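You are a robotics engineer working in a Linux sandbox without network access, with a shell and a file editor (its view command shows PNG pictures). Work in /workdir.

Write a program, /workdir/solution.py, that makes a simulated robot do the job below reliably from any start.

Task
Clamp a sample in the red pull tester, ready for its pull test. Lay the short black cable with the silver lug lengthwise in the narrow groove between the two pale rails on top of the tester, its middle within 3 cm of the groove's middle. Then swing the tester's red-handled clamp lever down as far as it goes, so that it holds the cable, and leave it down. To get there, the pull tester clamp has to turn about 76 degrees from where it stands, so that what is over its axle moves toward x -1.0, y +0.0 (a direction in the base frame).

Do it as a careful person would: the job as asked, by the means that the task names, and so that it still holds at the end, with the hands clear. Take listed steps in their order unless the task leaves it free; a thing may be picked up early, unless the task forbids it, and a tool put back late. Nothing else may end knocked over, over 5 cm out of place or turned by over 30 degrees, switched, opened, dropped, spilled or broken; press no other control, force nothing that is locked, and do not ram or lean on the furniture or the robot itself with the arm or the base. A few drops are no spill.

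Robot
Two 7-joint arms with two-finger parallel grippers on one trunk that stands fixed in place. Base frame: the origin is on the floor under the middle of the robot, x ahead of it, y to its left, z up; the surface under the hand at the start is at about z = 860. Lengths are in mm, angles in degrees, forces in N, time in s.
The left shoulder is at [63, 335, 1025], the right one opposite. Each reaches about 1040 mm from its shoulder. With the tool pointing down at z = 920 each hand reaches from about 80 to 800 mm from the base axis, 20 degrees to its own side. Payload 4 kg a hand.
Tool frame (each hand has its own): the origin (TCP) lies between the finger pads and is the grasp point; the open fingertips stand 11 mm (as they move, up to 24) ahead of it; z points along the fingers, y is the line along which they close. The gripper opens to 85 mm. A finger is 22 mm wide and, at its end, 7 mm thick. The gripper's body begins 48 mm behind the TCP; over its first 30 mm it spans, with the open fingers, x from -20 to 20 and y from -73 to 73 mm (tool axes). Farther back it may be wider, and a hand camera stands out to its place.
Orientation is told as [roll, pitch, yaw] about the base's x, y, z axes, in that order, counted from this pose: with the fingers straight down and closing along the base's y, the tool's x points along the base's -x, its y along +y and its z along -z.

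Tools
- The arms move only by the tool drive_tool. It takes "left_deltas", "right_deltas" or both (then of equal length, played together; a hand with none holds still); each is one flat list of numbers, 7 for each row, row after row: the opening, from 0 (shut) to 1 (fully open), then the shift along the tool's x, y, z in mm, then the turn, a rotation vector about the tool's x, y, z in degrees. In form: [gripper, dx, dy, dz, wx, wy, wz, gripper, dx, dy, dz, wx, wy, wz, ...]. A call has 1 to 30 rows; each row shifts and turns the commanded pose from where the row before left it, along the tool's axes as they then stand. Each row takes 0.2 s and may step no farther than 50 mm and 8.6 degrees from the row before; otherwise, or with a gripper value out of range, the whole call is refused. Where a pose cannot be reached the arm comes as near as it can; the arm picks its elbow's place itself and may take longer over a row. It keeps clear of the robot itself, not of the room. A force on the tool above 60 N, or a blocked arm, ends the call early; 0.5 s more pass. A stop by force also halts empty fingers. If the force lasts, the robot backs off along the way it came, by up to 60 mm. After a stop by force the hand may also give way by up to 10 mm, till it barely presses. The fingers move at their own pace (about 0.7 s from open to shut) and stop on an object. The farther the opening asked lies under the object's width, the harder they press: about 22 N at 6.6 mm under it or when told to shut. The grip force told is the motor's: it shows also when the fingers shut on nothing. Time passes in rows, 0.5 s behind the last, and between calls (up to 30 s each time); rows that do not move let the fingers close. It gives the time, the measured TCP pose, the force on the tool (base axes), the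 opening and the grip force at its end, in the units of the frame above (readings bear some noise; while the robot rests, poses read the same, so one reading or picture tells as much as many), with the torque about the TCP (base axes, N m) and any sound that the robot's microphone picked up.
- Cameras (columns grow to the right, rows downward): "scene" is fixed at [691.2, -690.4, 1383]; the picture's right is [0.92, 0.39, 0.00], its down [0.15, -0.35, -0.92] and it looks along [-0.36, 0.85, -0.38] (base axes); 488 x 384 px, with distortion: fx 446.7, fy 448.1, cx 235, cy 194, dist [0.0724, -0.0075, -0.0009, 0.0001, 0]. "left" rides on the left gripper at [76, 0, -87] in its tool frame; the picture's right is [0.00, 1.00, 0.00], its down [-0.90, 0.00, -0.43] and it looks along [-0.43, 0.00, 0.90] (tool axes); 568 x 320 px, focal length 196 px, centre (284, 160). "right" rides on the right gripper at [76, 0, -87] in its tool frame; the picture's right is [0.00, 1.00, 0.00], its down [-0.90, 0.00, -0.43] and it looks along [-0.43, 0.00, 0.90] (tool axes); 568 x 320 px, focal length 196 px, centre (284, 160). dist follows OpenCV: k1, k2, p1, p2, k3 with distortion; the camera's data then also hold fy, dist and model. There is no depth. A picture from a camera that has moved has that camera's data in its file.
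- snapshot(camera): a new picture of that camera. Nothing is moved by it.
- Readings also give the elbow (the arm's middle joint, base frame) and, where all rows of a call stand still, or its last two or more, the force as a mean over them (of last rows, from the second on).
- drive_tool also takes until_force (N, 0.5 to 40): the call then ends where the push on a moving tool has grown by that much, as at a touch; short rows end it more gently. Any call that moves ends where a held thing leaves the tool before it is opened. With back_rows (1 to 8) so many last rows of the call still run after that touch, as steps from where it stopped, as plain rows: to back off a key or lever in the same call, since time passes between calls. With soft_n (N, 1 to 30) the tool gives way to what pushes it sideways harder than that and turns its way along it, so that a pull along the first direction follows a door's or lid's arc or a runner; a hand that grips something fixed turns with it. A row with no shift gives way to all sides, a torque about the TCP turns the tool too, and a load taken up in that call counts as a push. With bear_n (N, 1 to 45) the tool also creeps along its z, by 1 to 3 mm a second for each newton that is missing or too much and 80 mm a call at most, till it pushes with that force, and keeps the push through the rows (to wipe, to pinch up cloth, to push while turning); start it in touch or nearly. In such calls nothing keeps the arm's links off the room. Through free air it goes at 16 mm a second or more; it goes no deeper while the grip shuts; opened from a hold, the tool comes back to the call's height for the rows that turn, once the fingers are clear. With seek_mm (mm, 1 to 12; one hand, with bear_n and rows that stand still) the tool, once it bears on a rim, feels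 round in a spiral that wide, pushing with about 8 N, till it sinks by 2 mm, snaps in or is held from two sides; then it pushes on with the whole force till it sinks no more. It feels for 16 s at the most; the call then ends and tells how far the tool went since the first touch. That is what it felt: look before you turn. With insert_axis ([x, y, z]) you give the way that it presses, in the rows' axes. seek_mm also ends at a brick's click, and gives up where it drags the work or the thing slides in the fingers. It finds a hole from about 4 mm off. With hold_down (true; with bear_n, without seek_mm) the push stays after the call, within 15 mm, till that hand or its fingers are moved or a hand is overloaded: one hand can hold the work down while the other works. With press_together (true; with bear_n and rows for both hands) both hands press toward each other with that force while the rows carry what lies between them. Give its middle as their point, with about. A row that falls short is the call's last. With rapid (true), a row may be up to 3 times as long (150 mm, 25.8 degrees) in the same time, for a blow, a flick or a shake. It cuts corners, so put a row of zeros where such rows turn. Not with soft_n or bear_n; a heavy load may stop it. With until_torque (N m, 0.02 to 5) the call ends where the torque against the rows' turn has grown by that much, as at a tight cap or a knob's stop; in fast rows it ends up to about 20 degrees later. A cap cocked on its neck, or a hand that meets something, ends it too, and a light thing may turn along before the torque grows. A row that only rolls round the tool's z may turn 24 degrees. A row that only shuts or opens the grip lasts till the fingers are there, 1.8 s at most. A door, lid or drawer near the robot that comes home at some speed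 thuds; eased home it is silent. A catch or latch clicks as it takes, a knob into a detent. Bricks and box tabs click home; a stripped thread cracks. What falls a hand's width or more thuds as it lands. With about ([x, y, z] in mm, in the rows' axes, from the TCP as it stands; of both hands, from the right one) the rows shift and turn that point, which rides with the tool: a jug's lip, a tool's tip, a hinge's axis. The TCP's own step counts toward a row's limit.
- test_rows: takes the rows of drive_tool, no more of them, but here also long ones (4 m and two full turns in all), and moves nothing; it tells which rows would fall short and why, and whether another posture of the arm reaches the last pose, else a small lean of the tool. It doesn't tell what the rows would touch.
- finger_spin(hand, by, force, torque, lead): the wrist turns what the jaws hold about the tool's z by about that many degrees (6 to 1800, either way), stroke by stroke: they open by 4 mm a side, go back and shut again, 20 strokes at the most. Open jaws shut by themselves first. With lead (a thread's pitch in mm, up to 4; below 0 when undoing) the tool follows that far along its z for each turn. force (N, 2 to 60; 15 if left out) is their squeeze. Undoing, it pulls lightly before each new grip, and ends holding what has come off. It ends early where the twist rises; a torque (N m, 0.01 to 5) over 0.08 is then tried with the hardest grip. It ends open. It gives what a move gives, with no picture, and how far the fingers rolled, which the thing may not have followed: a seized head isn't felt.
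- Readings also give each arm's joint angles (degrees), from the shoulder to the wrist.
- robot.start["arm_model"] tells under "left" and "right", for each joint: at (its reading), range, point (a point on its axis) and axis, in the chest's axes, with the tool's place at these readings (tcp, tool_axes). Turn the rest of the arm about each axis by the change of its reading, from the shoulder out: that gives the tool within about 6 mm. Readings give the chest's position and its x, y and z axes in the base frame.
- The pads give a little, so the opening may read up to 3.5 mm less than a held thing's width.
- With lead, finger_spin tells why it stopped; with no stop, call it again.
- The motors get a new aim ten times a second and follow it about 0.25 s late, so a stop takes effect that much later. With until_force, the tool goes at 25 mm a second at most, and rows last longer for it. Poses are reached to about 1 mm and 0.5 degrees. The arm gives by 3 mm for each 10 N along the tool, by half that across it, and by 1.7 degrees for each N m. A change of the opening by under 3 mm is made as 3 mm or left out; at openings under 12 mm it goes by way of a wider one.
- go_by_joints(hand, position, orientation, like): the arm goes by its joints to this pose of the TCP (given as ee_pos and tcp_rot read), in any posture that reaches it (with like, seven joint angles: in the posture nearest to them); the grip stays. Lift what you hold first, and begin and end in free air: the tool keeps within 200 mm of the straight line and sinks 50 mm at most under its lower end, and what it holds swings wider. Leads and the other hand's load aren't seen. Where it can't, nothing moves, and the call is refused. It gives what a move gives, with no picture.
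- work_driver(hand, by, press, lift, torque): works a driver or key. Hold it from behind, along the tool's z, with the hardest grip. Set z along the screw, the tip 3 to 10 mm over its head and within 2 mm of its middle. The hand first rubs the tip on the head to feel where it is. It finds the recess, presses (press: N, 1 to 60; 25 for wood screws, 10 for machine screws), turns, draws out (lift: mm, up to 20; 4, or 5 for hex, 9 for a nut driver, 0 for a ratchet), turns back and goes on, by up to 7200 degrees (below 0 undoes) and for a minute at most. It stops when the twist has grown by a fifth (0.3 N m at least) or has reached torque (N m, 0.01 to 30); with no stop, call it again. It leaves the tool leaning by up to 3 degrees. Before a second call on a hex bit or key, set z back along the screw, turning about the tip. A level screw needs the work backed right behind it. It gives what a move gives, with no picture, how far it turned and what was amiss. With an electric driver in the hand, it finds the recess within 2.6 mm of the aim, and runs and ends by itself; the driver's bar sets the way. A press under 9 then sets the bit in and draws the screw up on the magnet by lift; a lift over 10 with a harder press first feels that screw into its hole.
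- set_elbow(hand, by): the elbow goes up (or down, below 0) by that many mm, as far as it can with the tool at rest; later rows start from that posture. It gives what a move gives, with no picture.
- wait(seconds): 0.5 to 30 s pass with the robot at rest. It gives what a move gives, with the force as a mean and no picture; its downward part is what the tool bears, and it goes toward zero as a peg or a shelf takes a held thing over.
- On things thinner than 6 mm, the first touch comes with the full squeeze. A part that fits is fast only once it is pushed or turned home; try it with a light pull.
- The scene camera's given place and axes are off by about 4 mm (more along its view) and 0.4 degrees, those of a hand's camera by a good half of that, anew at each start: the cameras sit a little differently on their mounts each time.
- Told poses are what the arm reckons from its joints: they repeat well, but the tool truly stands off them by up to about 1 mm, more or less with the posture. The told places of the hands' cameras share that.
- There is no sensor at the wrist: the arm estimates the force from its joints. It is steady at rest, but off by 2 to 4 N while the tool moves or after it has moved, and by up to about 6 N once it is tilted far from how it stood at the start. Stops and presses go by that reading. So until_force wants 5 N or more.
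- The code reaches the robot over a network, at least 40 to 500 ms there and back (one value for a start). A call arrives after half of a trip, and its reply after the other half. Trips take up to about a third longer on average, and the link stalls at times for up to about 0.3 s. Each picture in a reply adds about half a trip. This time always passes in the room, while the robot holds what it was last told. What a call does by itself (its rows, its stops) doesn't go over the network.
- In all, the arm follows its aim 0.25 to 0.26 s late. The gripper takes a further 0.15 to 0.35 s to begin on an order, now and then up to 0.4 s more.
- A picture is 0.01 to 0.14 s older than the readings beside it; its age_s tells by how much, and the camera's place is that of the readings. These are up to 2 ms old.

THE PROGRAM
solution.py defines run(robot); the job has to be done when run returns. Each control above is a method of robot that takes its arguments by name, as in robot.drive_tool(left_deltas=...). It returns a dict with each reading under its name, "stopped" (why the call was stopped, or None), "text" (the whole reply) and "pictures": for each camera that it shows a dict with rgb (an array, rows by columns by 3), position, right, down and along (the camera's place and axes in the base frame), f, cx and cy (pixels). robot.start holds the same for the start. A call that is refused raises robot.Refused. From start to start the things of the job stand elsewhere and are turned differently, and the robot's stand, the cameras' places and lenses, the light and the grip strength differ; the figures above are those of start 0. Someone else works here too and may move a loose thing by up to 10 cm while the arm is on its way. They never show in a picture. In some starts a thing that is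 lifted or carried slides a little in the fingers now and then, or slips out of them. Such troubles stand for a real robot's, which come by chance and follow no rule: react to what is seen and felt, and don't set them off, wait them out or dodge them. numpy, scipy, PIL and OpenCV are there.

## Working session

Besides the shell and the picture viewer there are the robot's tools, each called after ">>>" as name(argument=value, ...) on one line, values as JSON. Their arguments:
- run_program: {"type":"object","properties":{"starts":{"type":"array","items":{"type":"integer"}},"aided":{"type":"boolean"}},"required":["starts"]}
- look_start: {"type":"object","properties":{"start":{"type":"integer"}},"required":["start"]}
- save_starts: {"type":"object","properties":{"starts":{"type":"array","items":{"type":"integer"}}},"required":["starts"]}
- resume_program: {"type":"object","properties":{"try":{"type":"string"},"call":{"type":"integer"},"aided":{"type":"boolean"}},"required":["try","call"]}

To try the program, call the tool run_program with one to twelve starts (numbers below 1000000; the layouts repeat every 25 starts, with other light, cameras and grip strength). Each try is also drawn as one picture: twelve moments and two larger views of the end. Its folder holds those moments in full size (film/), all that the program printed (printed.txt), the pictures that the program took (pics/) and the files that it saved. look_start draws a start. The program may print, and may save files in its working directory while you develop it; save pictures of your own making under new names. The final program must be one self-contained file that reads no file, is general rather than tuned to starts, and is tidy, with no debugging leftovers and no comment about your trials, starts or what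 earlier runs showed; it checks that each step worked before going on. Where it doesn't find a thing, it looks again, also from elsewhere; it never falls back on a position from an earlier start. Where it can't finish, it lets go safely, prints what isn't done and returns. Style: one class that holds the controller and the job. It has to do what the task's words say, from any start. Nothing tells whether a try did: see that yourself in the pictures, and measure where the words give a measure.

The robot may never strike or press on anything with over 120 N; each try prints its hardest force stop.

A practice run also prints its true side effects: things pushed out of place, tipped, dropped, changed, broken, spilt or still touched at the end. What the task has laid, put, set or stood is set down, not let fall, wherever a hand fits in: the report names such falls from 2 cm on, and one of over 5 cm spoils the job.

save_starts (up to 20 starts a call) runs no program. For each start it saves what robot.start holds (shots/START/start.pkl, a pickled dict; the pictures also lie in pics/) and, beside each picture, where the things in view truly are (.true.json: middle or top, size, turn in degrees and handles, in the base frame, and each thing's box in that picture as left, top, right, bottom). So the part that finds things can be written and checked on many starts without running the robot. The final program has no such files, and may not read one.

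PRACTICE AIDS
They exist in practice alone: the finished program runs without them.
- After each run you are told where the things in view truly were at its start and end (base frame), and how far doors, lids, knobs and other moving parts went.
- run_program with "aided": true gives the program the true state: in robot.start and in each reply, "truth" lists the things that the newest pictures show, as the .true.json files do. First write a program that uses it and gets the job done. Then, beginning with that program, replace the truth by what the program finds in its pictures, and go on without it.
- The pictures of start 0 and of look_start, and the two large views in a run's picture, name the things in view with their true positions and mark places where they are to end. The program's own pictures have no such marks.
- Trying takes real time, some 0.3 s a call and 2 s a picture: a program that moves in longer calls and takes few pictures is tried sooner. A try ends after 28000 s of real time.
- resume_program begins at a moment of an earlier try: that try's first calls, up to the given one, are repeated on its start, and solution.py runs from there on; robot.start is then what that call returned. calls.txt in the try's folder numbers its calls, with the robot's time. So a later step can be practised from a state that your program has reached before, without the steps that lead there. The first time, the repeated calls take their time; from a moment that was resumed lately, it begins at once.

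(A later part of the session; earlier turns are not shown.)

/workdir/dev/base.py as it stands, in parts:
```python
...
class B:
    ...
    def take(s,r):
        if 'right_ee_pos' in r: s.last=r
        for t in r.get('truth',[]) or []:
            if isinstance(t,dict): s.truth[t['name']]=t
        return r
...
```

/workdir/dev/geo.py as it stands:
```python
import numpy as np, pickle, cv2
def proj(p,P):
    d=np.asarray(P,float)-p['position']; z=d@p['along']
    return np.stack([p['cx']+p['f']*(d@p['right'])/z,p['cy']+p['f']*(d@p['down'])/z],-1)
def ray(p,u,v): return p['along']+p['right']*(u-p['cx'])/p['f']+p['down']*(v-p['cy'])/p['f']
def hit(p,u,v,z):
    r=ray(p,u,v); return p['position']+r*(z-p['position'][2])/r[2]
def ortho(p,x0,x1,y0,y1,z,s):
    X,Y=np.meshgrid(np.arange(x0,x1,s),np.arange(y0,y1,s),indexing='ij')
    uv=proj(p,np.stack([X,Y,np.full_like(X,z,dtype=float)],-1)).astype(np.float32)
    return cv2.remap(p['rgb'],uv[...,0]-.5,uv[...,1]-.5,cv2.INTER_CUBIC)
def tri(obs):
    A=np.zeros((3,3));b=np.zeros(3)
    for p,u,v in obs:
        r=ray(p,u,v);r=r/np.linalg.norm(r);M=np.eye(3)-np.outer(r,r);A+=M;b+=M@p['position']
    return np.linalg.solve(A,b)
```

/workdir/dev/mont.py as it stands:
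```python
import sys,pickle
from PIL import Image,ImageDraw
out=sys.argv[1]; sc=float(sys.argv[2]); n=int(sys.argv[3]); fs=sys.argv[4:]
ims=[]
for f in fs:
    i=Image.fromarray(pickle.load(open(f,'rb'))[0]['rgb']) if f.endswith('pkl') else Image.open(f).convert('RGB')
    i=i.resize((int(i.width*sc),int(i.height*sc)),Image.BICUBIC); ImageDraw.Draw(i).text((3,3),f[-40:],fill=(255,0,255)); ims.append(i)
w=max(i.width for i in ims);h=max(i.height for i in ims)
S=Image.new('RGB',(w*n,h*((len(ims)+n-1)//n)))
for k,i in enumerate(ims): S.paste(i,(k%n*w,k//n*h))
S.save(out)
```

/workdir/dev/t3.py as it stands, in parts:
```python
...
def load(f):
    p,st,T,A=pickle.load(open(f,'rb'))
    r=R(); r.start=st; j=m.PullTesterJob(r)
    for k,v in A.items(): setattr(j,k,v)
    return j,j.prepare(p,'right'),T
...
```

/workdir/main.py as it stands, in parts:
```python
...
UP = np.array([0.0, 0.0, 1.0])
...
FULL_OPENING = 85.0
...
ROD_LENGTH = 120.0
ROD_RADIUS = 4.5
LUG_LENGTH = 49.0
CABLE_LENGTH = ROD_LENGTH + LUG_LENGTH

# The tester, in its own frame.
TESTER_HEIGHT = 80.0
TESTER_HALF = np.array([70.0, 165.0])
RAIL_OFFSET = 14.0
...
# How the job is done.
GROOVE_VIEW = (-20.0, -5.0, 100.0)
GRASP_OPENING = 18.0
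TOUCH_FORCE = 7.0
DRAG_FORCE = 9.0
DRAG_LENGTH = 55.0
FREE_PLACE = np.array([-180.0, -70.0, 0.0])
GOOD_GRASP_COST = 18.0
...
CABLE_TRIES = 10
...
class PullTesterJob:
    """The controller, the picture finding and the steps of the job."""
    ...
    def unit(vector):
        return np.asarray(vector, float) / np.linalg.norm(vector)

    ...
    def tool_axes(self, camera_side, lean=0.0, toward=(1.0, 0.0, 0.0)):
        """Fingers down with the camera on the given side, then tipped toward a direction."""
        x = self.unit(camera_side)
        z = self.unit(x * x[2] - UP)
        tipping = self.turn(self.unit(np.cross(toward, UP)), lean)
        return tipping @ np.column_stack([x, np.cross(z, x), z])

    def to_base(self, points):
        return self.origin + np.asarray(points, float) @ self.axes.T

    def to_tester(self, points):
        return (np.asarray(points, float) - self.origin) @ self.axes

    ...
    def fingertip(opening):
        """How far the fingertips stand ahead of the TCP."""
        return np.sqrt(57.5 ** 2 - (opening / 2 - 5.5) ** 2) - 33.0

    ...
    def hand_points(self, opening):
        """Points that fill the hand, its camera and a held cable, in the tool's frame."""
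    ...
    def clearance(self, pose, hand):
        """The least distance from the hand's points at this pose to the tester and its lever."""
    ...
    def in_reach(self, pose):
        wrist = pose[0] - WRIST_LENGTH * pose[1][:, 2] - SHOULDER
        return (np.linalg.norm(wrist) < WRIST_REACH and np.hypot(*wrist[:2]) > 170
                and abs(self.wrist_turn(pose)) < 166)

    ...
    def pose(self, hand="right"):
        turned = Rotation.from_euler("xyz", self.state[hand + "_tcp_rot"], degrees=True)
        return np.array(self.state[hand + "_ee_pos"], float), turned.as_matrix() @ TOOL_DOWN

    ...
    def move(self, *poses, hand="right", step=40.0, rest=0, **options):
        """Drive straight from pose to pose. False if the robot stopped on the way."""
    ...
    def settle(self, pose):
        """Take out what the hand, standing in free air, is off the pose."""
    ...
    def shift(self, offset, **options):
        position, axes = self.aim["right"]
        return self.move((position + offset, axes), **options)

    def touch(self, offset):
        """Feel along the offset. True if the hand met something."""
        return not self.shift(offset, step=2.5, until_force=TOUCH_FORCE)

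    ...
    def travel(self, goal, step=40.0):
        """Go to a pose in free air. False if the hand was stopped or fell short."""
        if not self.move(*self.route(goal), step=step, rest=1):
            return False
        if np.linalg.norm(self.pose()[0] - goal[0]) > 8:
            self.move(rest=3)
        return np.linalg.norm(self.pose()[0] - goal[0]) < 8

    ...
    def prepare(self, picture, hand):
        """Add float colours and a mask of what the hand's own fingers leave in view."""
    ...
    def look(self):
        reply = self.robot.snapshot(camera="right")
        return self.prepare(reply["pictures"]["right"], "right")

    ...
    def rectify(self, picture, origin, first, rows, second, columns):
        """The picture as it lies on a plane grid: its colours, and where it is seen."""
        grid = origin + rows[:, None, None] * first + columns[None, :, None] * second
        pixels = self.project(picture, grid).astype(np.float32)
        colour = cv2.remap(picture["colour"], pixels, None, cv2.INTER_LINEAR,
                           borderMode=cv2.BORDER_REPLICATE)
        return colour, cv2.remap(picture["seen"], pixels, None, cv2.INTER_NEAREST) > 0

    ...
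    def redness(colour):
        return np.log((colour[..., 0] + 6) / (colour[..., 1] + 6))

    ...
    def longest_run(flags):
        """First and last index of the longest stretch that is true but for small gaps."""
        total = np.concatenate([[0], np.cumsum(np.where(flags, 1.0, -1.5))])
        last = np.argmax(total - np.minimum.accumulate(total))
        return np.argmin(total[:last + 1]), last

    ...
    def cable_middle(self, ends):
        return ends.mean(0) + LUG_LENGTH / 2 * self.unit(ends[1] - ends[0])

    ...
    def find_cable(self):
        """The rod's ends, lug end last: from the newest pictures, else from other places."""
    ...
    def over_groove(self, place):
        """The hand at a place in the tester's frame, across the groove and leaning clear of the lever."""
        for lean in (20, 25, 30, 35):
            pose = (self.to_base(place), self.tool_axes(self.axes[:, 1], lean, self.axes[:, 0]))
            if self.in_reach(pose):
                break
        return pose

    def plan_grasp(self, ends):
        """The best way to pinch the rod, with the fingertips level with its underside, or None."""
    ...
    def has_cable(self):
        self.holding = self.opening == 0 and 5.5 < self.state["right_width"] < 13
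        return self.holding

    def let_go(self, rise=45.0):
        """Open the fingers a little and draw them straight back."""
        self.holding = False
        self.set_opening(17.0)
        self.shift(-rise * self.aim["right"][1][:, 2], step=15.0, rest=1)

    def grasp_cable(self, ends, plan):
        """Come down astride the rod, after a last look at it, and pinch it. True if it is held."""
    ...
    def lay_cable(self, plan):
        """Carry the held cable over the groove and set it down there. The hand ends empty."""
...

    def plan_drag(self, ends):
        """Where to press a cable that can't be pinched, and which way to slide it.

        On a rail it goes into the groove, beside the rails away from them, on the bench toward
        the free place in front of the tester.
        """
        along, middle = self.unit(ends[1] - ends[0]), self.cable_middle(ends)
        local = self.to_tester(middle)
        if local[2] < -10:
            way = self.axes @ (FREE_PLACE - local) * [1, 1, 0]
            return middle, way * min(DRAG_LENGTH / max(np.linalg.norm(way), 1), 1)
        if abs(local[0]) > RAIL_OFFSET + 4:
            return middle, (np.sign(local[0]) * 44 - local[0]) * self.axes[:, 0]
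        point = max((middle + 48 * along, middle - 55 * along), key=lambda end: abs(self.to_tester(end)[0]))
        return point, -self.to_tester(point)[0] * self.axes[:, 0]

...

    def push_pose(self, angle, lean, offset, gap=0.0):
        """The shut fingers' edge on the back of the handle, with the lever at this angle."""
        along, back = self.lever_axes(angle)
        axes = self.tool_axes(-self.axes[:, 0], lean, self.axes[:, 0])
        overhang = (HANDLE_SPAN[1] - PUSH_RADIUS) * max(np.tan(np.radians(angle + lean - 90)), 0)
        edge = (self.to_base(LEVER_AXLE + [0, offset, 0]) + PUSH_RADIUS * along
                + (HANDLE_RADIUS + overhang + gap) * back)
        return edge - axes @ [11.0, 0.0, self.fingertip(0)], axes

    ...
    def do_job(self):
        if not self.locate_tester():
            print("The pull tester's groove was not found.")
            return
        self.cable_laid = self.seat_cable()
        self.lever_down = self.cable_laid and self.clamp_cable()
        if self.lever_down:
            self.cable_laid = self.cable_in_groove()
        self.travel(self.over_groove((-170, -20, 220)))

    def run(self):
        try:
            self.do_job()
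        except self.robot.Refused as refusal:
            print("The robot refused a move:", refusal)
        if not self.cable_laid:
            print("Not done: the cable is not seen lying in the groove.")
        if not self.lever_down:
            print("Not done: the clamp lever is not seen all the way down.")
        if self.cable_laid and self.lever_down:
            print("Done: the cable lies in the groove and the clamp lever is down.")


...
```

```bash
cd /workdir && sed -n 684,712p main.py; cat dev/tail.py; cat dev/hook.py; cat dev/sm.sh
```

```text
            return np.zeros((0, 3))
        found = seen & (yellow > np.median(yellow[wood]) + 0.55) & (np.abs(offsets) > 12)
        i, j = np.nonzero(cv2.erode(np.uint8(found), np.ones((2, 2), np.uint8)))
        return origin + 5 * UP + stations[i, None] * along + offsets[j, None] * across

    def rod_ahead(self):
        """How far ahead of the fingers the held black rod ends, or None if that isn't seen."""
        picture = self.look()
        position, axes = self.pose()
        stations, offsets = np.arange(13.0, 104.0), np.arange(-3.0, 3.1, 0.5)
        colour, _ = self.rectify(picture, position + 19 * axes[:, 2], axes[:, 0], stations,
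                                 axes[:, 1], offsets)
        shade = self.unlike_black(colour).mean(1)
        rises = np.array([np.median(shade[k:k + 10]) - np.percentile(shade[:k], 85)
                          for k in range(6, len(stations) - 4)])
        if rises.max() < 0.25:
            return None
        near = 6 + np.flatnonzero(rises > min(0.6 * rises.max(), 0.35))[0]
        return stations[near + np.argmax(np.diff(shade[near - 1:near + 9]))]

    # ------------------------------------------------------------------- steps

    def locate_tester(self):
        """Clear the left hand away and fix the tester's frame from two close looks at its rails."""
        self.pictures = [self.prepare(self.state["pictures"][hand], hand) for hand in ("right", "left")]
        self.move((LEFT_REST, self.tool_axes(self.level(240))), hand="left")
        self.set_opening(0.0)
        self.calibrate_camera()
        self.opening = FULL_OPENING


# ======== development wrapper (logs to a file) ========
import pickle as _pk, sys as _sys, traceback as _tb, functools as _ft
np.set_printoptions(precision=1,suppress=True,linewidth=250)
_log=open('log.txt','w'); _depth=[0]; _n=[0]; _T={}
def _w(*a): print('  '*_depth[0],*a,file=_log,flush=True)
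def _f(v):
    if isinstance(v,np.ndarray): return np.array2string(v.ravel() if v.size<7 else v.ravel()[:0]).replace('  ',' ')
    if isinstance(v,dict): return '{pic}' if 'rgb' in v else '{'+', '.join(f'{k}:{_f(x)}' for k,x in v.items())+'}'
    if isinstance(v,(list,tuple)): return '('+', '.join(_f(x) for x in v[:4])+')'
    if isinstance(v,(float,np.floating)): return f'{v:.2f}'
    return str(v)
def _wrap(name):
    fn=getattr(PullTesterJob,name)
    def g(self,*a,**k):
        big=name in('locate_tester','find_cable','measure_cable','grasp_cable','lay_cable','push_lever','put_back','drag_cable')
        if big: _w('>',name,'t',self.state['clock']); _depth[0]+=1
        r=fn(self,*a,**k)
        if big: _depth[0]-=1
        x=''
        if name in('find_rails','align_to_rails','spot_tester'): x=f'{self.origin} {np.degrees(np.arctan2(self.axes[1,0],self.axes[0,0])):.2f}'
        if name=='calibrate_camera': x=f'{self.camera_shift:.2f}'
        if name in('touch','set_opening','settle'): x=f"{self.state['right_ee_pos']} F{self.state['right_wrist_force']} w{self.state['right_width']}"
        if not(name=='trace_rod' and _sys._getframe(1).f_code.co_name=='spot_cables') and not(name=='travel' and r): _w('<',name,_f(r),x)
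        return r
    setattr(PullTesterJob,name,g)
for _m in 'locate_tester calibrate_camera spot_tester find_rails align_to_rails find_lever trace_rod spot_cables triangulate measure_cable find_cable rod_ahead plan_grasp grasp_cable lay_cable put_back cable_in_groove push_lever touch set_opening settle travel drag_cable'.split():
    if hasattr(PullTesterJob,_m): _wrap(_m)
class _Spy:
    def __init__(s,r): s._r=r; s.start=r.start; s.Refused=r.Refused; s.job=None; s.calls=0
    def __getattr__(s,n):
        def c(**k):
            if n=='drive_tool' and 'HOOK' in globals(): HOOK(s,k)
            r=getattr(s._r,n)(**k); s.calls+=1
            for t in r.get('truth') or []: _T[t['name']]=t
            if n=='drive_tool':
                fr=_sys._getframe(); st=[]
                while fr: st.append(fr.f_code.co_name); fr=fr.f_back
                if r['stopped'] and 'touch' not in st: _w('!STOP',s.calls,r['stopped'][:150],r['right_ee_pos'],r['right_wrist_force'],r['right_width'])
                if ('push_lever' in st or 'drag_cable' in st) and 'shift' in st: _w('p',s.job.to_tester(r['right_ee_pos']),r['right_wrist_force'])
                for l in r['text'].split('\n'):
                    if 'sound' in l or 'short' in l or 'heard' in l: _w('!TXT',l[:160])
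            if n=='snapshot':
                c_=_T.get('crimped cable tail',{}); _n[0]+=1
                _w('snap',_n[0],'call',s.calls,s.job.state['right_ee_pos'],s.job.state['right_tcp_rot'],'J7',s.job.state['right_joint angles'][6],*( ['TRUE',c_.get('centre'),c_.get('yaw'),c_.get('tilt'),_T.get('pull tester clamp',{}).get('now')] if _T else []))
                _pk.dump((r['pictures']['right'],{a:b for a,b in s.job.state.items() if a not in('pictures','truth')},dict(_T),{a:getattr(s.job,a) for a in('origin','axes','camera_shift','opening','lever_angle')}),open(f's{_n[0]:02d}.pkl','wb'))
            return r
        return c
def run(robot):
    spy=_Spy(robot); spy.job=PullTesterJob(spy)
    try: spy.job.run()
    except Exception: _w(_tb.format_exc()); raise
    _w('END',spy.job.cable_laid,spy.job.lever_down)

# ---- injected troubles for development: chosen by the cable's start place ----
_H={'n':0}
def HOOK(spy,k):
    import sys
    fr=sys._getframe(); st=[]
    while fr: st.append(fr.f_code.co_name); fr=fr.f_back
    j=spy.job
    if 'lay_cable' not in st or _H['n'] or not j.holding: return
    rng=np.random.default_rng(int(abs(np.sum(spy.start['pictures']['right']['rgb'][::7,::7].astype(int))))%100003)
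    loc=j.to_tester(j.pose()[0])
    if loc[0]<-135 or loc[2]<50: return
    _H['n']=1
    x=rng.uniform(*DROP_X); yaw=rng.uniform(-1,1)*DROP_YAW; y=-10+rng.uniform(-15,15)
    p,a=j.over_groove((x-7,y,60)); a=j.turn(UP,yaw)@a
    j.move((p,a),step=25.,rest=1)
    _w('!DROP at',round(x),round(y),'yaw',round(yaw))
    j.set_opening(16.); j.move(rest=2); j.opening=0.; j.move(rest=3)
    k['right_deltas']=[0.,0,0,0,0,0,0]
    raise _Dropped()
class _Dropped(Exception): pass
_lay=PullTesterJob.lay_cable
def _lay2(self,plan):
    try: return _lay(self,plan)
    except _Dropped:
        _depth[0]=0; self.has_cable(); self.set_opening(GRASP_OPENING)
PullTesterJob.lay_cable=_lay2
#!/bin/bash
# compact summary of run logs
for d in "$@"; do echo "== $d: snaps $(grep -c snap $d/log.txt) $(grep END $d/log.txt)"; grep -E "plan_grasp|grasp_cable [TF]|lay_cable [TF]|rod_ahead|cable_in_groove|find_lever|!STOP|!TXT|Traceback|Error|travel False|measure_cable None|put_back t|> drag_cable|push_lever [TF]|find_cable None" $d/log.txt | sed -E 's/ +/ /g; s/pose:\(\[[^)]*\), //' | cut -c1-${W:-110} | head -${N:-14}; done
```

```bash
cd /workdir && ls runs | tail -12; wc -l runs/013_start66/log.txt runs/013_start67/log.txt; grep -n -v "^ *move\|^ *travel" runs/013_start66/log.txt | cut -c1-220 | sed -n 1,90p
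```

```text
012_start57
012_start58
012_start59
012_start61
012_start62
012_start64
013_start65
013_start66
013_start67
013_start68
013_start70
013_start71
  191 runs/013_start66/log.txt
  214 runs/013_start67/log.txt
  405 total
1: > locate_tester t 0.0
2:   < set_opening None [330.0, -180.7, 1198.1] F[0.0, -0.2, 0.5] w0.0
3:   snap 1 call 3 [330.0, -180.7, 1198.1] [0.1, -0.1, 0.1] J7 151.4 TRUE [433.0, -171.0, 865.0] 90.0 0 80.0
4:   < calibrate_camera None -2.59
5:   < spot_tester True [654. -68. 940.] 0.00
6:   snap 2 call 5 [549.7, -67.1, 1065.4] [19.8, -0.1, -90.0] J7 55.5 TRUE [433.0, -171.0, 865.0] 90.0 0 80.0
7:   < align_to_rails True [650.5 -61.  940. ] 0.12
8:   < find_rails True [650.5 -61.  940. ] 0.12
9:   snap 3 call 7 [630.8, -66.5, 1039.6] [20.0, -0.1, -89.9] J7 62.3 TRUE [433.0, -171.0, 865.0] 90.0 0 80.0
10:   < align_to_rails True [650.3 -61.  940. ] 0.13
11: < locate_tester True 
12: > find_cable t 11.0
13:   < spot_cables ({ends:[ 434.6 -247.7 864.5 434.5 -129.7 864.5], metal:0.15, lug:0.32, depth:0.71, warmth:0.46, score:0.83}, {ends:[ 432. -254.  864.5 432.3 -137.1 864.5], metal:0.12, lug:0.31, depth:0.65, warmth:0.5
14:   > measure_cable t 11.0
15:     snap 4 call 9 [395.7, -174.5, 964.9] [0.1, -0.1, -89.8] J7 67.4 TRUE [433.0, -171.0, 865.0] 90.0 0 80.0
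16:     < trace_rod {ends:[ 433.9 -257.2 864.3 433.6 -136.2 864.3], metal:0.13, lug:0.31, depth:0.98, warmth:0.45} 
17:     snap 5 call 11 [472.7, -173.8, 964.6] [0.0, -0.1, -89.8] J7 73.4 TRUE [433.0, -171.0, 865.0] 90.0 0 80.0
18:     < trace_rod {ends:[ 434.4 -256.2 864.5 434.2 -136.2 864.6], metal:0.01, lug:0.17, depth:1.13, warmth:0.37} 
19:     < triangulate [ 434.1 -256.7 864.5 433.9 -136.2 864.5] 
20:   < measure_cable [ 434.1 -256.7 864.5 433.9 -136.2 864.5] 
21: < find_cable [ 434.1 -256.7 864.5 433.9 -136.2 864.5] 
22: < plan_grasp {cost:1.50, pose:([ 434. -182.  884.4], []), lean:0, middle:10, rod_end:45.50, feel:5.00} 
23: > grasp_cable t 16.9
24:   < settle None [434.6, -182.0, 916.3] F[-0.1, 0.5, -0.9] w18.0
25:   snap 6 call 14 [434.6, -182.0, 916.3] [-0.1, -0.2, -89.9] J7 72.6 TRUE [433.0, -171.0, 865.0] 90.0 0 80.0
26:   < trace_rod {ends:[ 433.9 -258.2 864.5 434.2 -136.2 864.5], metal:0.06, lug:0.23, depth:1.05, warmth:0.46} 
27:   < touch True [434.1, -181.6, 884.5] F[0.9, 2.0, -0.6] w18.0
28:   < set_opening None [434.1, -181.6, 884.6] F[1.5, 1.9, -1.0] w9.3
29: < grasp_cable True 
30: > lay_cable t 25.7
31:   !DROP at 21 -3 yaw -7
32:   < set_opening None [664.2, -65.4, 999.7] F[-0.9, 0.7, -0.7] w15.9
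33: < set_opening None [664.2, -65.5, 999.7] F[-1.0, 0.6, -0.6] w18.0
34: snap 7 call 26 [630.6, -66.9, 1040.2] [20.0, -0.2, -89.7] J7 61.5 TRUE [675.0, -56.0, 947.0] 90.0 90 80.0
35: < cable_in_groove False 
36: > find_cable t 38.5
37:   < spot_cables ({ends:[ 674.2 -141.8 944.5 677.4 -21.9 944.5], metal:0.10, lug:0.43, depth:0.71, warmth:0.08, score:0.91}, {ends:[681.6 -89.9 944.5 666.2 13.7 944.5], metal:0.12, lug:0.38, depth:0.69, warmth:0.36, s
38:   > measure_cable t 38.5
39:     snap 8 call 28 [587.8, -66.9, 1004.2] [35.0, 1.0, -91.3] J7 38.2 TRUE [675.0, -56.0, 947.0] 90.0 90 80.0
40:     < trace_rod {ends:[ 673.6 -142.3 944.  678.3 -22.4 945.4], metal:0.15, lug:0.35, depth:1.10, warmth:0.45} 
41:     snap 9 call 30 [650.1, -69.9, 1048.0] [34.9, 1.0, -91.4] J7 49.1 TRUE [675.0, -56.0, 947.0] 90.0 90 80.0
42:     < trace_rod {ends:[ 674.1 -142.3 944.5 677.8 -21.4 944.6], metal:0.11, lug:0.44, depth:0.73, warmth:0.07} 
43:     < triangulate [ 673.6 -142.  944.5 678.6 -22.  944.5] 
44:   < measure_cable [ 673.6 -142.  944.5 678.6 -22.  944.5] 
45: < find_cable [ 673.6 -142.  944.5 678.6 -22.  944.5] 
46: < plan_grasp None 
47: snap 10 call 32 [630.8, -67.0, 1040.5] [20.2, 0.1, -90.2] J7 60.0 TRUE [675.0, -56.0, 947.0] 90.0 90 80.0
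48: < cable_in_groove False 
49: > drag_cable t 44.1
50: < drag_cable None 
51: snap 11 call 34 [630.8, -66.9, 1040.4] [20.2, 0.1, -90.2] J7 60.0 TRUE [675.0, -56.0, 947.0] 90.0 90 80.0
52: < cable_in_groove False 
53: > find_cable t 45.5
54:   < spot_cables ({ends:[ 675.8 -142.4 944.5 677.1 -20.9 944.5], metal:0.07, lug:0.38, depth:0.73, warmth:0.08, score:0.85}, {ends:[681.6 -91.2 944.5 666.6 20.1 944.5], metal:0.11, lug:0.40, depth:0.71, warmth:0.31, s
55:   > measure_cable t 45.5
56:     snap 12 call 36 [588.3, -67.6, 1004.6] [35.1, 0.4, -90.7] J7 37.1 TRUE [675.0, -56.0, 947.0] 90.0 90 80.0
57:     < trace_rod {ends:[ 674.2 -142.9 942.8 678.  -21.9 945.4], metal:0.15, lug:0.32, depth:1.10, warmth:0.47} 
58:     snap 13 call 38 [650.6, -68.7, 1048.3] [35.0, 0.4, -90.7] J7 48.3 TRUE [675.0, -56.0, 947.0] 90.0 90 80.0
59:     < trace_rod {ends:[ 674.3 -141.9 943.8 677.6 -21.9 944.7], metal:0.10, lug:0.44, depth:0.76, warmth:0.09} 
60:     < triangulate [ 673.2 -141.1 944.5 678.4 -22.  944.5] 
61:   < measure_cable [ 673.2 -141.1 944.5 678.4 -22.  944.5] 
62: < find_cable [ 673.2 -141.1 944.5 678.4 -22.  944.5] 
63: < plan_grasp None 
64: snap 14 call 40 [630.5, -66.5, 1040.2] [19.9, 0.0, -89.9] J7 59.3 TRUE [675.0, -56.0, 947.0] 90.0 90 80.0
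65: < cable_in_groove False 
66: > drag_cable t 51.2
67: < drag_cable None 
68: snap 15 call 42 [630.6, -66.5, 1040.3] [19.9, 0.0, -89.9] J7 59.3 TRUE [675.0, -56.0, 947.0] 90.0 90 80.0
69: < cable_in_groove False 
70: > find_cable t 52.7
71:   < spot_cables ({ends:[ 674. -141.8 944.5 677.6 -21.9 944.5], metal:0.08, lug:0.41, depth:0.73, warmth:0.08, score:0.88}, {ends:[681.9 -83.6 944.5 666.4 18.8 944.5], metal:0.12, lug:0.39, depth:0.67, warmth:0.40, sc
72:   > measure_cable t 52.7
73:     snap 16 call 44 [587.9, -66.9, 1004.6] [35.2, 0.9, -91.2] J7 34.4 TRUE [675.0, -56.0, 947.0] 90.0 90 80.0
74:     < trace_rod {ends:[ 673.2 -142.2 943.7 678.2 -22.3 945.1], metal:0.14, lug:0.31, depth:1.08, warmth:0.45} 
75:     snap 17 call 46 [650.4, -69.1, 1047.9] [35.1, 0.9, -91.3] J7 46.0 TRUE [675.0, -56.0, 947.0] 90.0 90 80.0
76:     < trace_rod {ends:[ 673.9 -142.3 944.5 677.7 -21.3 944.6], metal:0.09, lug:0.42, depth:0.75, warmth:0.08} 
77:     < triangulate [ 673.1 -141.8 944.5 678.3 -21.9 944.5] 
78:   < measure_cable [ 673.1 -141.8 944.5 678.3 -21.9 944.5] 
79: < find_cable [ 673.1 -141.8 944.5 678.3 -21.9 944.5] 
80: < plan_grasp None 
81: snap 18 call 48 [630.1, -67.0, 1040.3] [20.1, 0.0, -90.1] J7 57.8 TRUE [675.0, -56.0, 947.0] 90.0 90 80.0
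82: < cable_in_groove False 
83: > drag_cable t 58.5
84: < drag_cable None 
85: snap 19 call 50 [630.1, -66.7, 1040.5] [20.2, 0.0, -90.1] J7 57.8 TRUE [675.0, -56.0, 947.0] 90.0 90 80.0
86: < cable_in_groove False 
87: > find_cable t 60.0
88:   < spot_cables ({ends:[ 673.9 -141.7 944.5 677.6 -20.9 944.5], metal:0.06, lug:0.39, depth:0.74, warmth:0.07, score:0.86}, {ends:[681.8 -93.2 944.5 667.  15.2 944.5], metal:0.10, lug:0.37, depth:0.71, warmth:0.29, s
89:   > measure_cable t 60.0
90:     snap 20 call 52 [587.7, -66.8, 1004.8] [35.1, 1.2, -91.6] J7 32.8 TRUE [675.0, -56.0, 947.0] 90.0 90 80.0
```

```bash
cd /workdir && sed -n '28,75p' runs/013_start67/log.txt | cut -c1-170; python3 dev/mont.py /tmp/m.png 1.0 2 $(ls runs/013_start66/pics/*right.png | sed -n 8p) $(ls runs/013_start67/pics/*right.png | sed -n 8p) $(ls runs/013_start66/pics/*right.png | sed -n 9p) $(ls runs/013_start67/pics/*right.png | sed -n 9p); ls runs/013_start66/ runs/013_start66/pics | head -60
```

```text
   < set_opening None [487.3, -119.8, 884.3] F[0.6, 1.1, 0.0] w9.3
 < grasp_cable True 
 > lay_cable t 21.7
   !DROP at -40 -22 yaw -5
   < set_opening None [601.5, -82.2, 1000.8] F[-1.9, -1.0, 0.4] w16.4
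 < set_opening None [601.5, -82.2, 1000.7] F[-1.9, -1.0, 0.4] w18.0
 snap 7 call 25 [628.7, -64.4, 1040.6] [20.5, -0.2, -89.9] J7 60.9 TRUE [599.0, -71.0, 945.0] 84.0 180 80.0
 < cable_in_groove False 
 > find_cable t 32.9
   < spot_cables () 
   snap 8 call 27 [458.8, -119.4, 1140.6] [0.1, -0.4, -24.9] J7 125.0 TRUE [599.0, -71.0, 945.0] 84.0 180 80.0
   < spot_cables ({ends:[ 588.6 -152.4 944.5 602.5 -31.7 944.5], metal:0.07, lug:0.52, depth:1.38, warmth:0.94, score:0.91}, {ends:[ 588.9 -152.7 944.5 602.1 -31.7 944.5]
   > measure_cable t 36.4
     snap 9 call 29 [527.7, -73.5, 1025.3] [20.1, 2.4, -96.1] J7 44.8 TRUE [599.0, -71.0, 945.0] 84.0 180 80.0
     < trace_rod {ends:[ 589.9 -155.1 945.5 603.2 -33.8 945.1], metal:0.10, lug:0.54, depth:1.50, warmth:0.94} 
     snap 10 call 31 [599.0, -83.1, 1051.2] [20.0, 2.4, -96.1] J7 53.1 TRUE [599.0, -71.0, 945.0] 84.0 180 80.0
     < trace_rod {ends:[ 589.5 -156.1 944.7 602.9 -33.8 944.6], metal:0.13, lug:0.53, depth:1.52, warmth:0.82} 
     < triangulate [ 590. -156.1 944.5 603.3 -33.9 944.5] 
   < measure_cable [ 590. -156.1 944.5 603.3 -33.9 944.5] 
 < find_cable [ 590. -156.1 944.5 603.3 -33.9 944.5] 
 < plan_grasp {cost:6.00, pose:([596.6 -95.5 964.4], []), lean:0, middle:25, rod_end:60.50, feel:5.00} 
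 snap 11 call 33 [629.1, -64.1, 1040.6] [20.3, 0.1, -89.9] J7 59.1 TRUE [599.0, -71.0, 945.0] 84.0 180 80.0
 < cable_in_groove False 
 > grasp_cable t 42.8
   < settle None [596.6, -95.6, 997.0] F[0.0, -0.7, -0.5] w17.7
   snap 12 call 35 [596.6, -95.6, 997.0] [0.4, 0.0, -96.0] J7 61.4 TRUE [599.0, -71.0, 945.0] 84.0 180 80.0
   < trace_rod {ends:[ 589.9 -156.6 944.5 603.1 -34.4 944.5], metal:0.06, lug:0.45, depth:1.57, warmth:0.71} 
   < touch False [597.0, -95.8, 964.2] F[-1.0, -1.5, 5.1] w18.0
   < set_opening None [596.0, -94.9, 964.3] F[-2.6, 0.3, 6.7] w9.3
 < grasp_cable True 
 > lay_cable t 49.4
   snap 13 call 41 [642.0, -83.9, 999.2] [20.0, -0.2, -89.8] J7 61.4 TRUE [649.0, -59.0, 981.0] 90.0 160 80.0
   < rod_ahead 61.00 
   < settle None [639.3, -83.8, 982.5] F[-1.8, 0.6, 0.5] w9.3
   < touch True [639.0, -83.9, 974.0] F[-2.0, 0.3, 1.5] w9.3
   < set_opening None [639.0, -84.5, 975.5] F[-0.1, 0.4, -0.6] w17.1
 < lay_cable None 
 snap 14 call 49 [629.4, -64.2, 1039.9] [19.8, 0.0, -89.7] J7 59.7 TRUE [656.0, -60.0, 947.0] 90.0 90 80.0
 < cable_in_groove False 
 > find_cable t 61.4
   < spot_cables ({ends:[ 657. -146.6 944.5 656.  -22.9 944.5], metal:-0.03, lug:0.33, depth:1.36, warmth:0.74, score:0.68}, {ends:[ 650.9 -134.2 944.5 661.3  -2.  944.5]
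   > measure_cable t 61.4
     snap 15 call 51 [586.3, -71.5, 1025.8] [19.9, 0.1, -89.3] J7 57.0 TRUE [656.0, -60.0, 947.0] 90.0 90 80.0
     < trace_rod {ends:[ 657.2 -147.1 944.7 657.  -23.1 945.1], metal:0.00, lug:0.33, depth:1.33, warmth:0.96} 
     snap 16 call 53 [657.9, -70.9, 1051.3] [19.8, 0.1, -89.3] J7 62.8 TRUE [656.0, -60.0, 947.0] 90.0 90 80.0
     < trace_rod {ends:[ 655.9 -146.1 944.3 655.5 -23.1 944.4], metal:-0.02, lug:0.31, depth:1.14, warmth:0.52} 
     < triangulate [ 656.6 -146.6 944.5 656.5 -23.1 944.5] 
   < measure_cable [ 656.6 -146.6 944.5 656.5 -23.1 944.5] 
runs/013_start66/:
calls.txt
film
film.png
log.txt
pics
printed.txt
s01.pkl
s02.pkl
s03.pkl
s04.pkl
s05.pkl
s06.pkl
s07.pkl
s08.pkl
s09.pkl
s10.pkl
s11.pkl
s12.pkl
s13.pkl
s14.pkl
s15.pkl
s16.pkl
s17.pkl
s18.pkl
s19.pkl
s20.pkl
s21.pkl
s22.pkl
s23.pkl
s24.pkl
s25.pkl
s26.pkl
s27.pkl
s28.pkl
s29.pkl
s30.pkl
s31.pkl
s32.pkl
s33.pkl
s34.pkl
s35.pkl
s36.pkl
s37.pkl
s38.pkl
s39.pkl
s40.pkl
s41.pkl
s42.pkl
s43.pkl
s44.pkl
solution.py

runs/013_start66/pics:
000_left.json
000_left.png
000_right.json
000_right.png
000_scene.json
000_scene.png
```

```bash
cd /workdir && cat > dev/pk.py <<'EOF'
import sys,pickle,numpy as np,cv2
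out=sys.argv[1]; sc=float(sys.argv[2]); nc=int(sys.argv[3])
ims=[]
for f in sys.argv[4:]:
    p=pickle.load(open(f,'rb'))[0]
    im=np.asarray(p['rgb'])[:,:,::-1].copy()
    im=cv2.resize(im,None,fx=sc,fy=sc,interpolation=cv2.INTER_CUBIC)
    cv2.putText(im,f[-22:],(4,14),0,0.45,(255,255,0),1); ims.append(im)
while len(ims)%nc: ims.append(np.zeros_like(ims[0]))
cv2.imwrite(out,np.vstack([np.hstack(ims[i:i+nc]) for i in range(0,len(ims),nc)]))
EOF
python3 dev/pk.py /tmp/m.png 1.4 2 runs/013_start66/s07.pkl runs/013_start67/s14.pkl runs/013_start66/s09.pkl runs/013_start67/s16.pkl; sed -n '76,90p' runs/013_start67/log.txt | cut -c1-170; cat dev/t2.py
```

```text
 < find_cable [ 656.6 -146.6 944.5 656.5 -23.1 944.5] 
 < plan_grasp None 
 snap 17 call 55 [629.4, -64.7, 1040.1] [20.2, 0.3, -89.8] J7 59.2 TRUE [656.0, -60.0, 947.0] 90.0 90 80.0
 < cable_in_groove False 
 > drag_cable t 65.9
 < drag_cable None 
 snap 18 call 57 [629.5, -64.7, 1039.8] [20.2, 0.3, -89.8] J7 59.2 TRUE [656.0, -60.0, 947.0] 90.0 90 80.0
 < cable_in_groove False 
 > find_cable t 67.2
   < spot_cables ({ends:[ 650.9 -119.7 944.5 665.6  19.6 944.5], metal:-0.10, lug:0.19, depth:1.08, warmth:0.84, score:0.27}, {ends:[ 656.4 -147.4 944.5 656.8  -9.8 944.5
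   snap 19 call 59 [459.5, -121.1, 1139.7] [0.2, 0.2, -24.5] J7 124.9 TRUE [656.0, -60.0, 947.0] 90.0 90 80.0
   < spot_cables () 
   snap 20 call 61 [461.2, -341.4, 1138.7] [0.2, 0.2, -24.7] J7 156.3 TRUE [656.0, -60.0, 947.0] 90.0 90 80.0
   < spot_cables ({ends:[ 653.7 -153.3 944.5 656.1 -15.4 944.5], metal:0.05, lug:0.12, depth:1.33, warmth:0.76, score:0.60}, {ends:[ 653.6 -155.6 944.5 656.7 -15.  944.5]
   > measure_cable t 73.6
import sys,pickle,numpy as np,cv2
sys.path.insert(0,'dev')
from geo import *
ims=[]
for f in sys.argv[1:]:
    p,st,T,A=pickle.load(open(f,'rb'))
    p=dict(p)
    for k in('position','right','down','along'): p[k]=np.array(p[k],float)
    p['position']=p['position']+A['camera_shift']*p['right']
    c=T['crimped cable tail']; C=np.array(c['centre']); yaw=np.radians(c['yaw'])
    s=0.2
    o=ortho(p,C[0]-25,C[0]+25,C[1]-110,C[1]+110,C[2],s).copy()
    cv2.line(o,(0,125),(1100,125),(0,255,0),1)
    for y in(-84.5,35.5,84.5): cv2.line(o,(int((110+y)/s),0),(int((110+y)/s),40),(0,255,255),1)
    cv2.putText(o,f[-20:]+str(np.round(p['position']-C)),(3,240),0,0.5,(255,0,255),1)
    ims.append(o)
    print(f,c)
cv2.imwrite('/tmp/o.png',np.vstack(ims)[...,::-1])
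```

View /tmp/m.png

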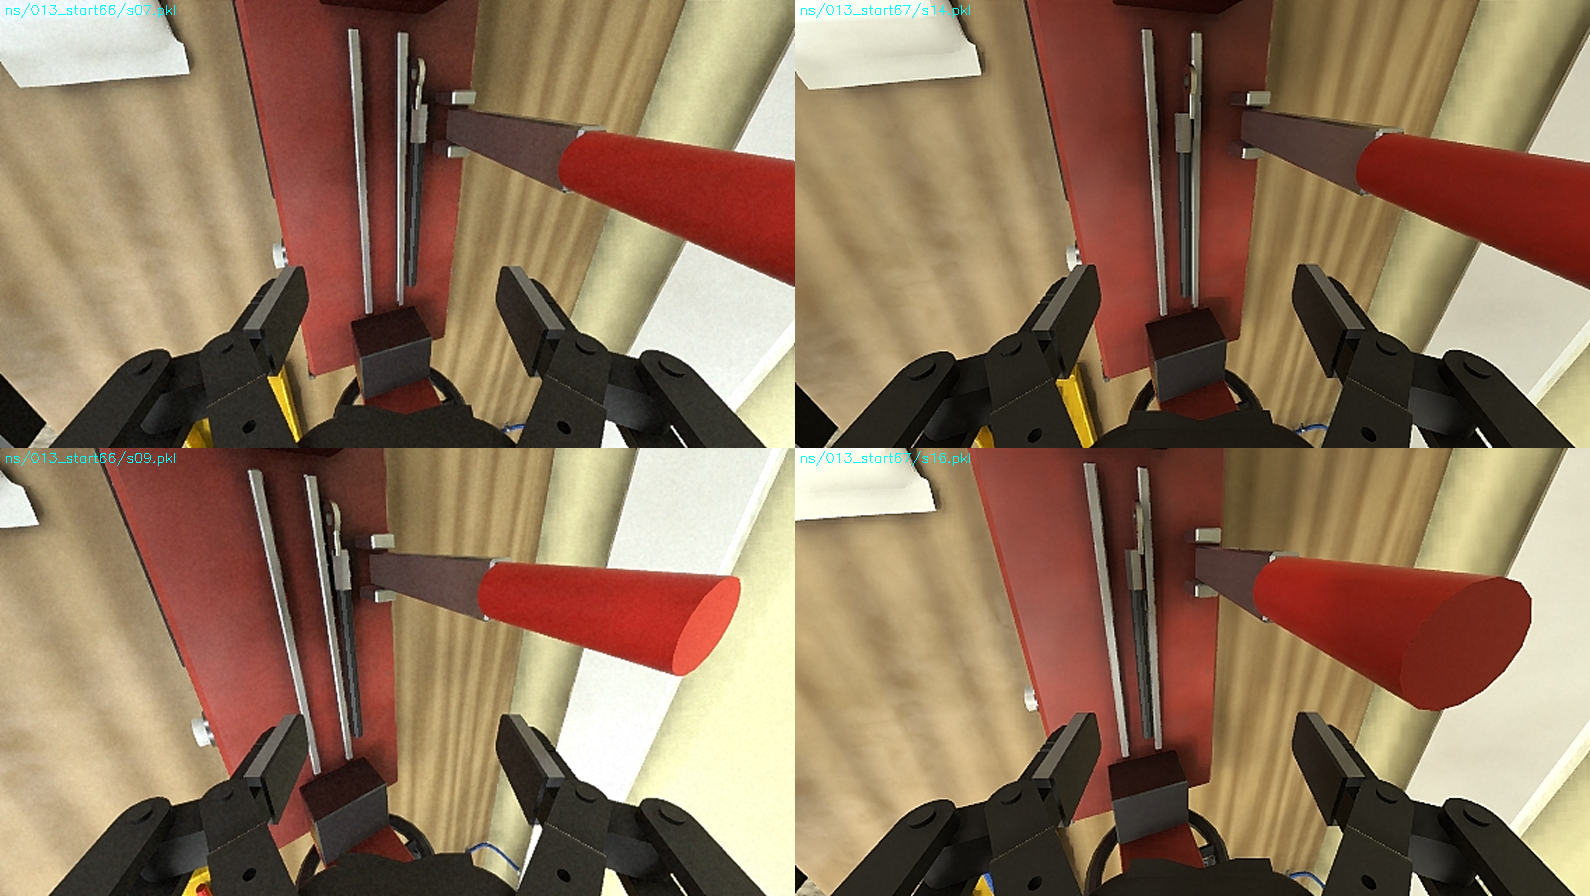

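```bash
cd /workdir && cp main.py dev/main_v3.py && python3 - <<'EOF'
import re
s=open('main.py').read()
old=s[s.index('    def plan_drag(self, ends):'):s.index('    def push_pose(self')]
new='''    def drag_choices(self, ends):
        """Places at which to press a cable that can't be pinched, each with the way to slide it.

        On a rail it goes into the groove, beside the rails away from them, on the bench toward
        the free place in front of the tester.
        """
        along, middle = self.unit(ends[1] - ends[0]), self.cable_middle(ends)
        local = self.to_tester(middle)
        if local[2] < -10:
            way = self.axes @ (FREE_PLACE - local) * [1, 1, 0]
            way *= min(DRAG_LENGTH / max(np.linalg.norm(way), 1), 1)
            return [(middle + offset * along, way) for offset in (0, -20, 20)]
        if abs(local[0]) > RAIL_OFFSET + 4:
            goal, offsets = np.sign(local[0]) * 44, (0, -25, 25, -50)
        else:
            lug_is_off = np.diff(np.abs(self.to_tester([middle - along, middle + along])[:, 0])) > 0
            goal, offsets = 0.0, (48, 25, 0) if lug_is_off else (-55, -30, 0)
        points = [middle + offset * along for offset in offsets]
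        return [(point, (goal - self.to_tester(point)[0]) * self.axes[:, 0]) for point in points]

    def plan_drag(self, ends):
        """The pose of the shut fingers just over the cable and the way to slide it, or None."""
        across = self.unit(np.cross(UP, ends[1] - ends[0]))
        hand, plans = self.hand_points(0.0)[::2], []
        for (rank, (point, way)), turn, lean in itertools.product(
                enumerate(self.drag_choices(ends)), range(0, 360, 45), (0, 6, 12, 18, 26)):
            axes = self.tool_axes(self.turn(UP, turn) @ across, lean, self.axes[:, 0])
            above = point + ROD_RADIUS * UP - (self.fingertip(0) + 15) * axes[:, 2]
            poses = [(above + share * way, axes) for share in (0, 1)]
            if np.linalg.norm(way) < 3 or not all(self.in_reach(pose) for pose in poses):
                continue
            room = min(self.clearance(pose, hand) for pose in poses)
            if room > 6:
                cost = lean + 5 * max(12 - room, 0) + 0.05 * (turn % 180) + 8 * rank
                plans.append((cost, poses[0], way))
        return min(plans, key=lambda plan: plan[0])[1:] if plans else None

    def drag_cable(self, above, way):
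        """Press the shut fingertips on the cable and slide it to where it is easier to take."""
        inward = above[1][:, 2]
        self.opening = 0.0
        if self.travel((above[0] - 25 * inward, above[1])) and self.move(above, step=8.0):
            self.settle(above)
            if self.touch(24 * inward):
                self.shift(way, step=4.0, bear_n=DRAG_FORCE)
                self.aim["right"] = self.pose()
        self.opening = FULL_OPENING if self.shift(-80 * inward, step=20.0) else 0.0
        self.move(rest=3)

    def cable_in_groove(self, spare=0.0):
        """Look into the groove. True if the cable, but for a spare length, hides its red floor."""
        self.opening = FULL_OPENING
        self.travel(self.over_groove(GROOVE_VIEW))
        self.pictures = [self.look()]
        xs, ys = np.arange(-35.0, 7.6, 0.5), np.arange(-107.0, 108.0)
        colour, seen = self.rectify(self.pictures[0], self.to_base([0, 0, ROD_RADIUS]),
                                    self.axes[:, 0], xs, self.axes[:, 1], ys)
        red = self.redness(colour)
        covered = (red < 0.45 * np.median(red[xs < -22])) & seen
        first, last = self.longest_run(covered[xs >= -7.5].sum(0) / 2 > 4)
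        middle = ys[0] + (first + last) / 2
        return last - first > CABLE_LENGTH - spare - 12 and abs(middle) < 26 + spare / 2

    def between_rails(self, ends):
        """Whether both ends of the measured cable lie between the rails, near the groove's middle."""
        tail, middle = self.to_tester([ends[0], self.cable_middle(ends)])
        return max(abs(tail[0]), abs(2 * middle[0] - tail[0])) < 9 and abs(middle[1]) < 26

    def seat_cable(self):
        """Take the cable from wherever it is to the groove. True once it is seen lying there."""
        drag = None
        for _ in range(CABLE_TRIES):
            ends = self.find_cable()
            if ends is None:
                break
            grasp = self.plan_grasp(ends)
            on_tester = ends[:, 2].min() > self.origin[2] - 10
            if on_tester and self.cable_in_groove(RING_LENGTH * self.between_rails(ends)):
                return True
            awkward = grasp is None or (grasp["cost"] > GOOD_GRASP_COST and drag is None)
            drag = self.plan_drag(ends) if awkward else None
            if drag is not None:
                self.drag_cable(*drag)
            elif grasp is None:
                break
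            elif self.grasp_cable(ends, grasp):
                self.lay_cable(grasp)
                on_tester = self.to_tester(self.pose()[0])[0] > -TESTER_HALF[0]
            if not on_tester:
                self.pictures = [self.look()]
            elif self.cable_in_groove():
                return True
        return self.cable_in_groove(RING_LENGTH)

'''
s=s.replace(old,new)
s=s.replace('CABLE_LENGTH = ROD_LENGTH + LUG_LENGTH\n','RING_LENGTH = 27.0\nCABLE_LENGTH = ROD_LENGTH + LUG_LENGTH\n')
s=s.replace('''            self.cable_laid = self.cable_in_groove()
        self.travel''','''            self.cable_laid = self.cable_in_groove(RING_LENGTH)
        self.travel''')
open('main.py','w').write(s)
EOF
cat > dev/t6.py <<'EOF'
import sys,pickle,numpy as np,time
sys.path.insert(0,'.')
import main
from main import *
np.set_printoptions(precision=1,suppress=True,linewidth=200)
def job(f):
    p,st,T,A=pickle.load(open(f,'rb'))
    class R: start=st; Refused=Exception
    j=PullTesterJob(R)
    for k,v in A.items(): setattr(j,k,v)
    j.pictures=[j.prepare(p,'right')]
    return j,T
def cover(j):
    xs, ys = np.arange(-35.0, 7.6, 0.5), np.arange(-107.0, 108.0)
    colour, seen = j.rectify(j.pictures[0], j.to_base([0, 0, ROD_RADIUS]), j.axes[:, 0], xs, j.axes[:, 1], ys)
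    red = j.redness(colour)
    covered = (red < 0.45 * np.median(red[xs < -22])) & seen
    w=covered[xs >= -7.5].sum(0) / 2
    a,b=j.longest_run(w>4)
    return b-a,ys[0]+(a+b)/2,w[::8]
if __name__=='__main__':
    j,T=job('runs/013_start67/s14.pkl'); print(cover(j))
    j,T=job('runs/013_start67/s17.pkl'); print(cover(j))
    ends=np.array([[656.6,-146.6,944.5],[656.5,-23.1,944.5]]); print(j.between_rails(ends))
    j,T=job('runs/013_start66/s10.pkl')
    ends=np.array([[673.6,-142.,944.5],[678.6,-22.,944.5]])
    t=time.time(); d=j.plan_drag(ends); print(time.time()-t)
    print(j.to_tester(d[0][0]),d[0][1],d[1])
    for tail,lug in(((44,-81),(30,39)),((50,-81),(25,39)),((40,-81),(33,39))):
        e=j.to_base([[*tail,4.5],[*lug,4.5]]); print(j.plan_grasp(e))
EOF
python3 dev/t6.py
```

```text
(np.int64(145), np.float64(-13.5), array([0. , 0. , 0. , 5. , 5. , 5. , 5. , 5. , 5. , 5. , 5. , 5. , 5.5, 5.5, 5.5, 5.5, 5.5, 5.5, 7. , 7. , 7. , 0. , 0. , 0.5, 0. , 0. , 0. ]))
(np.int64(145), np.float64(-13.5), array([0. , 0. , 0. , 5. , 5. , 5. , 5. , 5. , 5.5, 5. , 5.5, 5.5, 5. , 5. , 5. , 5.5, 5.5, 5.5, 7. , 6.5, 7. , 0. , 0. , 0.5, 0. , 0. , 0. ]))
True
0.3008584976196289
[ 20.5 -46.5  48. ] [[-1.   0.   0.1]
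 [ 0.   1.   0. ]
 [-0.1  0.  -1. ]] [19.4  0.   0. ]
None
{'cost': np.float64(29.490079774896145), 'pose': (array([678.9, -69. , 963.4]), array([[ 0.2, -0.9,  0.3],
       [-1. , -0.2,  0.1],
       [ 0. , -0.3, -1. ]])), 'lean': -18, 'middle': -10, 'rod_end': 74.5, 'feel': 5.0}
None
```

```bash
cd /workdir && python3 - <<'EOF'
s=open('main.py').read()
old=s[s.index('        self.travel(self.over_groove((-170, -20, 220)))'):s.index('        if not self.cable_laid:\n            print("Not done')]
new='''
    def stand_clear(self):
        """Set down what is still held and take the hand away from the tester."""
        if self.origin is None:
            return
        if self.has_cable():
            self.travel(self.over_groove(FREE_PLACE), step=25.0)
            self.touch(-TESTER_HEIGHT * UP)
            self.let_go()
        self.travel(self.over_groove(RIGHT_REST))

    def run(self):
        for step in (self.do_job, self.stand_clear):
            try:
                step()
            except self.robot.Refused as refusal:
                print("The robot refused a move:", refusal)
'''
s=s.replace(old,new)
s=s.replace('GROOVE_VIEW = (-20.0, -5.0, 100.0)\n','GROOVE_VIEW = (-20.0, -5.0, 100.0)\nRIGHT_REST = (-170.0, -20.0, 220.0)\n')
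open('main.py','w').write(s)
EOF
tail -42 main.py; sed -i 's/ cable_in_groove push_lever/ cable_in_groove between_rails plan_drag push_lever/' dev/tail.py; (cat main.py dev/tail.py dev/hook.py; echo "DROP_X=(-45,25); DROP_YAW=12") > solution.py
```

```text
            self.lever_angle = lever[0]
            at_stop = self.push_lever(lever[1])
            lever = self.see_lever()
            if at_stop and lever is not None and lever[0] < LEVER_DOWN + 4:
                return True
        return False

    def do_job(self):
        if not self.locate_tester():
            print("The pull tester's groove was not found.")
            return
        self.cable_laid = self.seat_cable()
        self.lever_down = self.cable_laid and self.clamp_cable()
        if self.lever_down:
            self.cable_laid = self.cable_in_groove(RING_LENGTH)

    def stand_clear(self):
        """Set down what is still held and take the hand away from the tester."""
        if self.origin is None:
            return
        if self.has_cable():
            self.travel(self.over_groove(FREE_PLACE), step=25.0)
            self.touch(-TESTER_HEIGHT * UP)
            self.let_go()
        self.travel(self.over_groove(RIGHT_REST))

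    def run(self):
        for step in (self.do_job, self.stand_clear):
            try:
                step()
            except self.robot.Refused as refusal:
                print("The robot refused a move:", refusal)
        if not self.cable_laid:
            print("Not done: the cable is not seen lying in the groove.")
        if not self.lever_down:
            print("Not done: the clamp lever is not seen all the way down.")
        if self.cable_laid and self.lever_down:
            print("Done: the cable lies in the groove and the clamp lever is down.")


def run(robot):
    PullTesterJob(robot).run()
```

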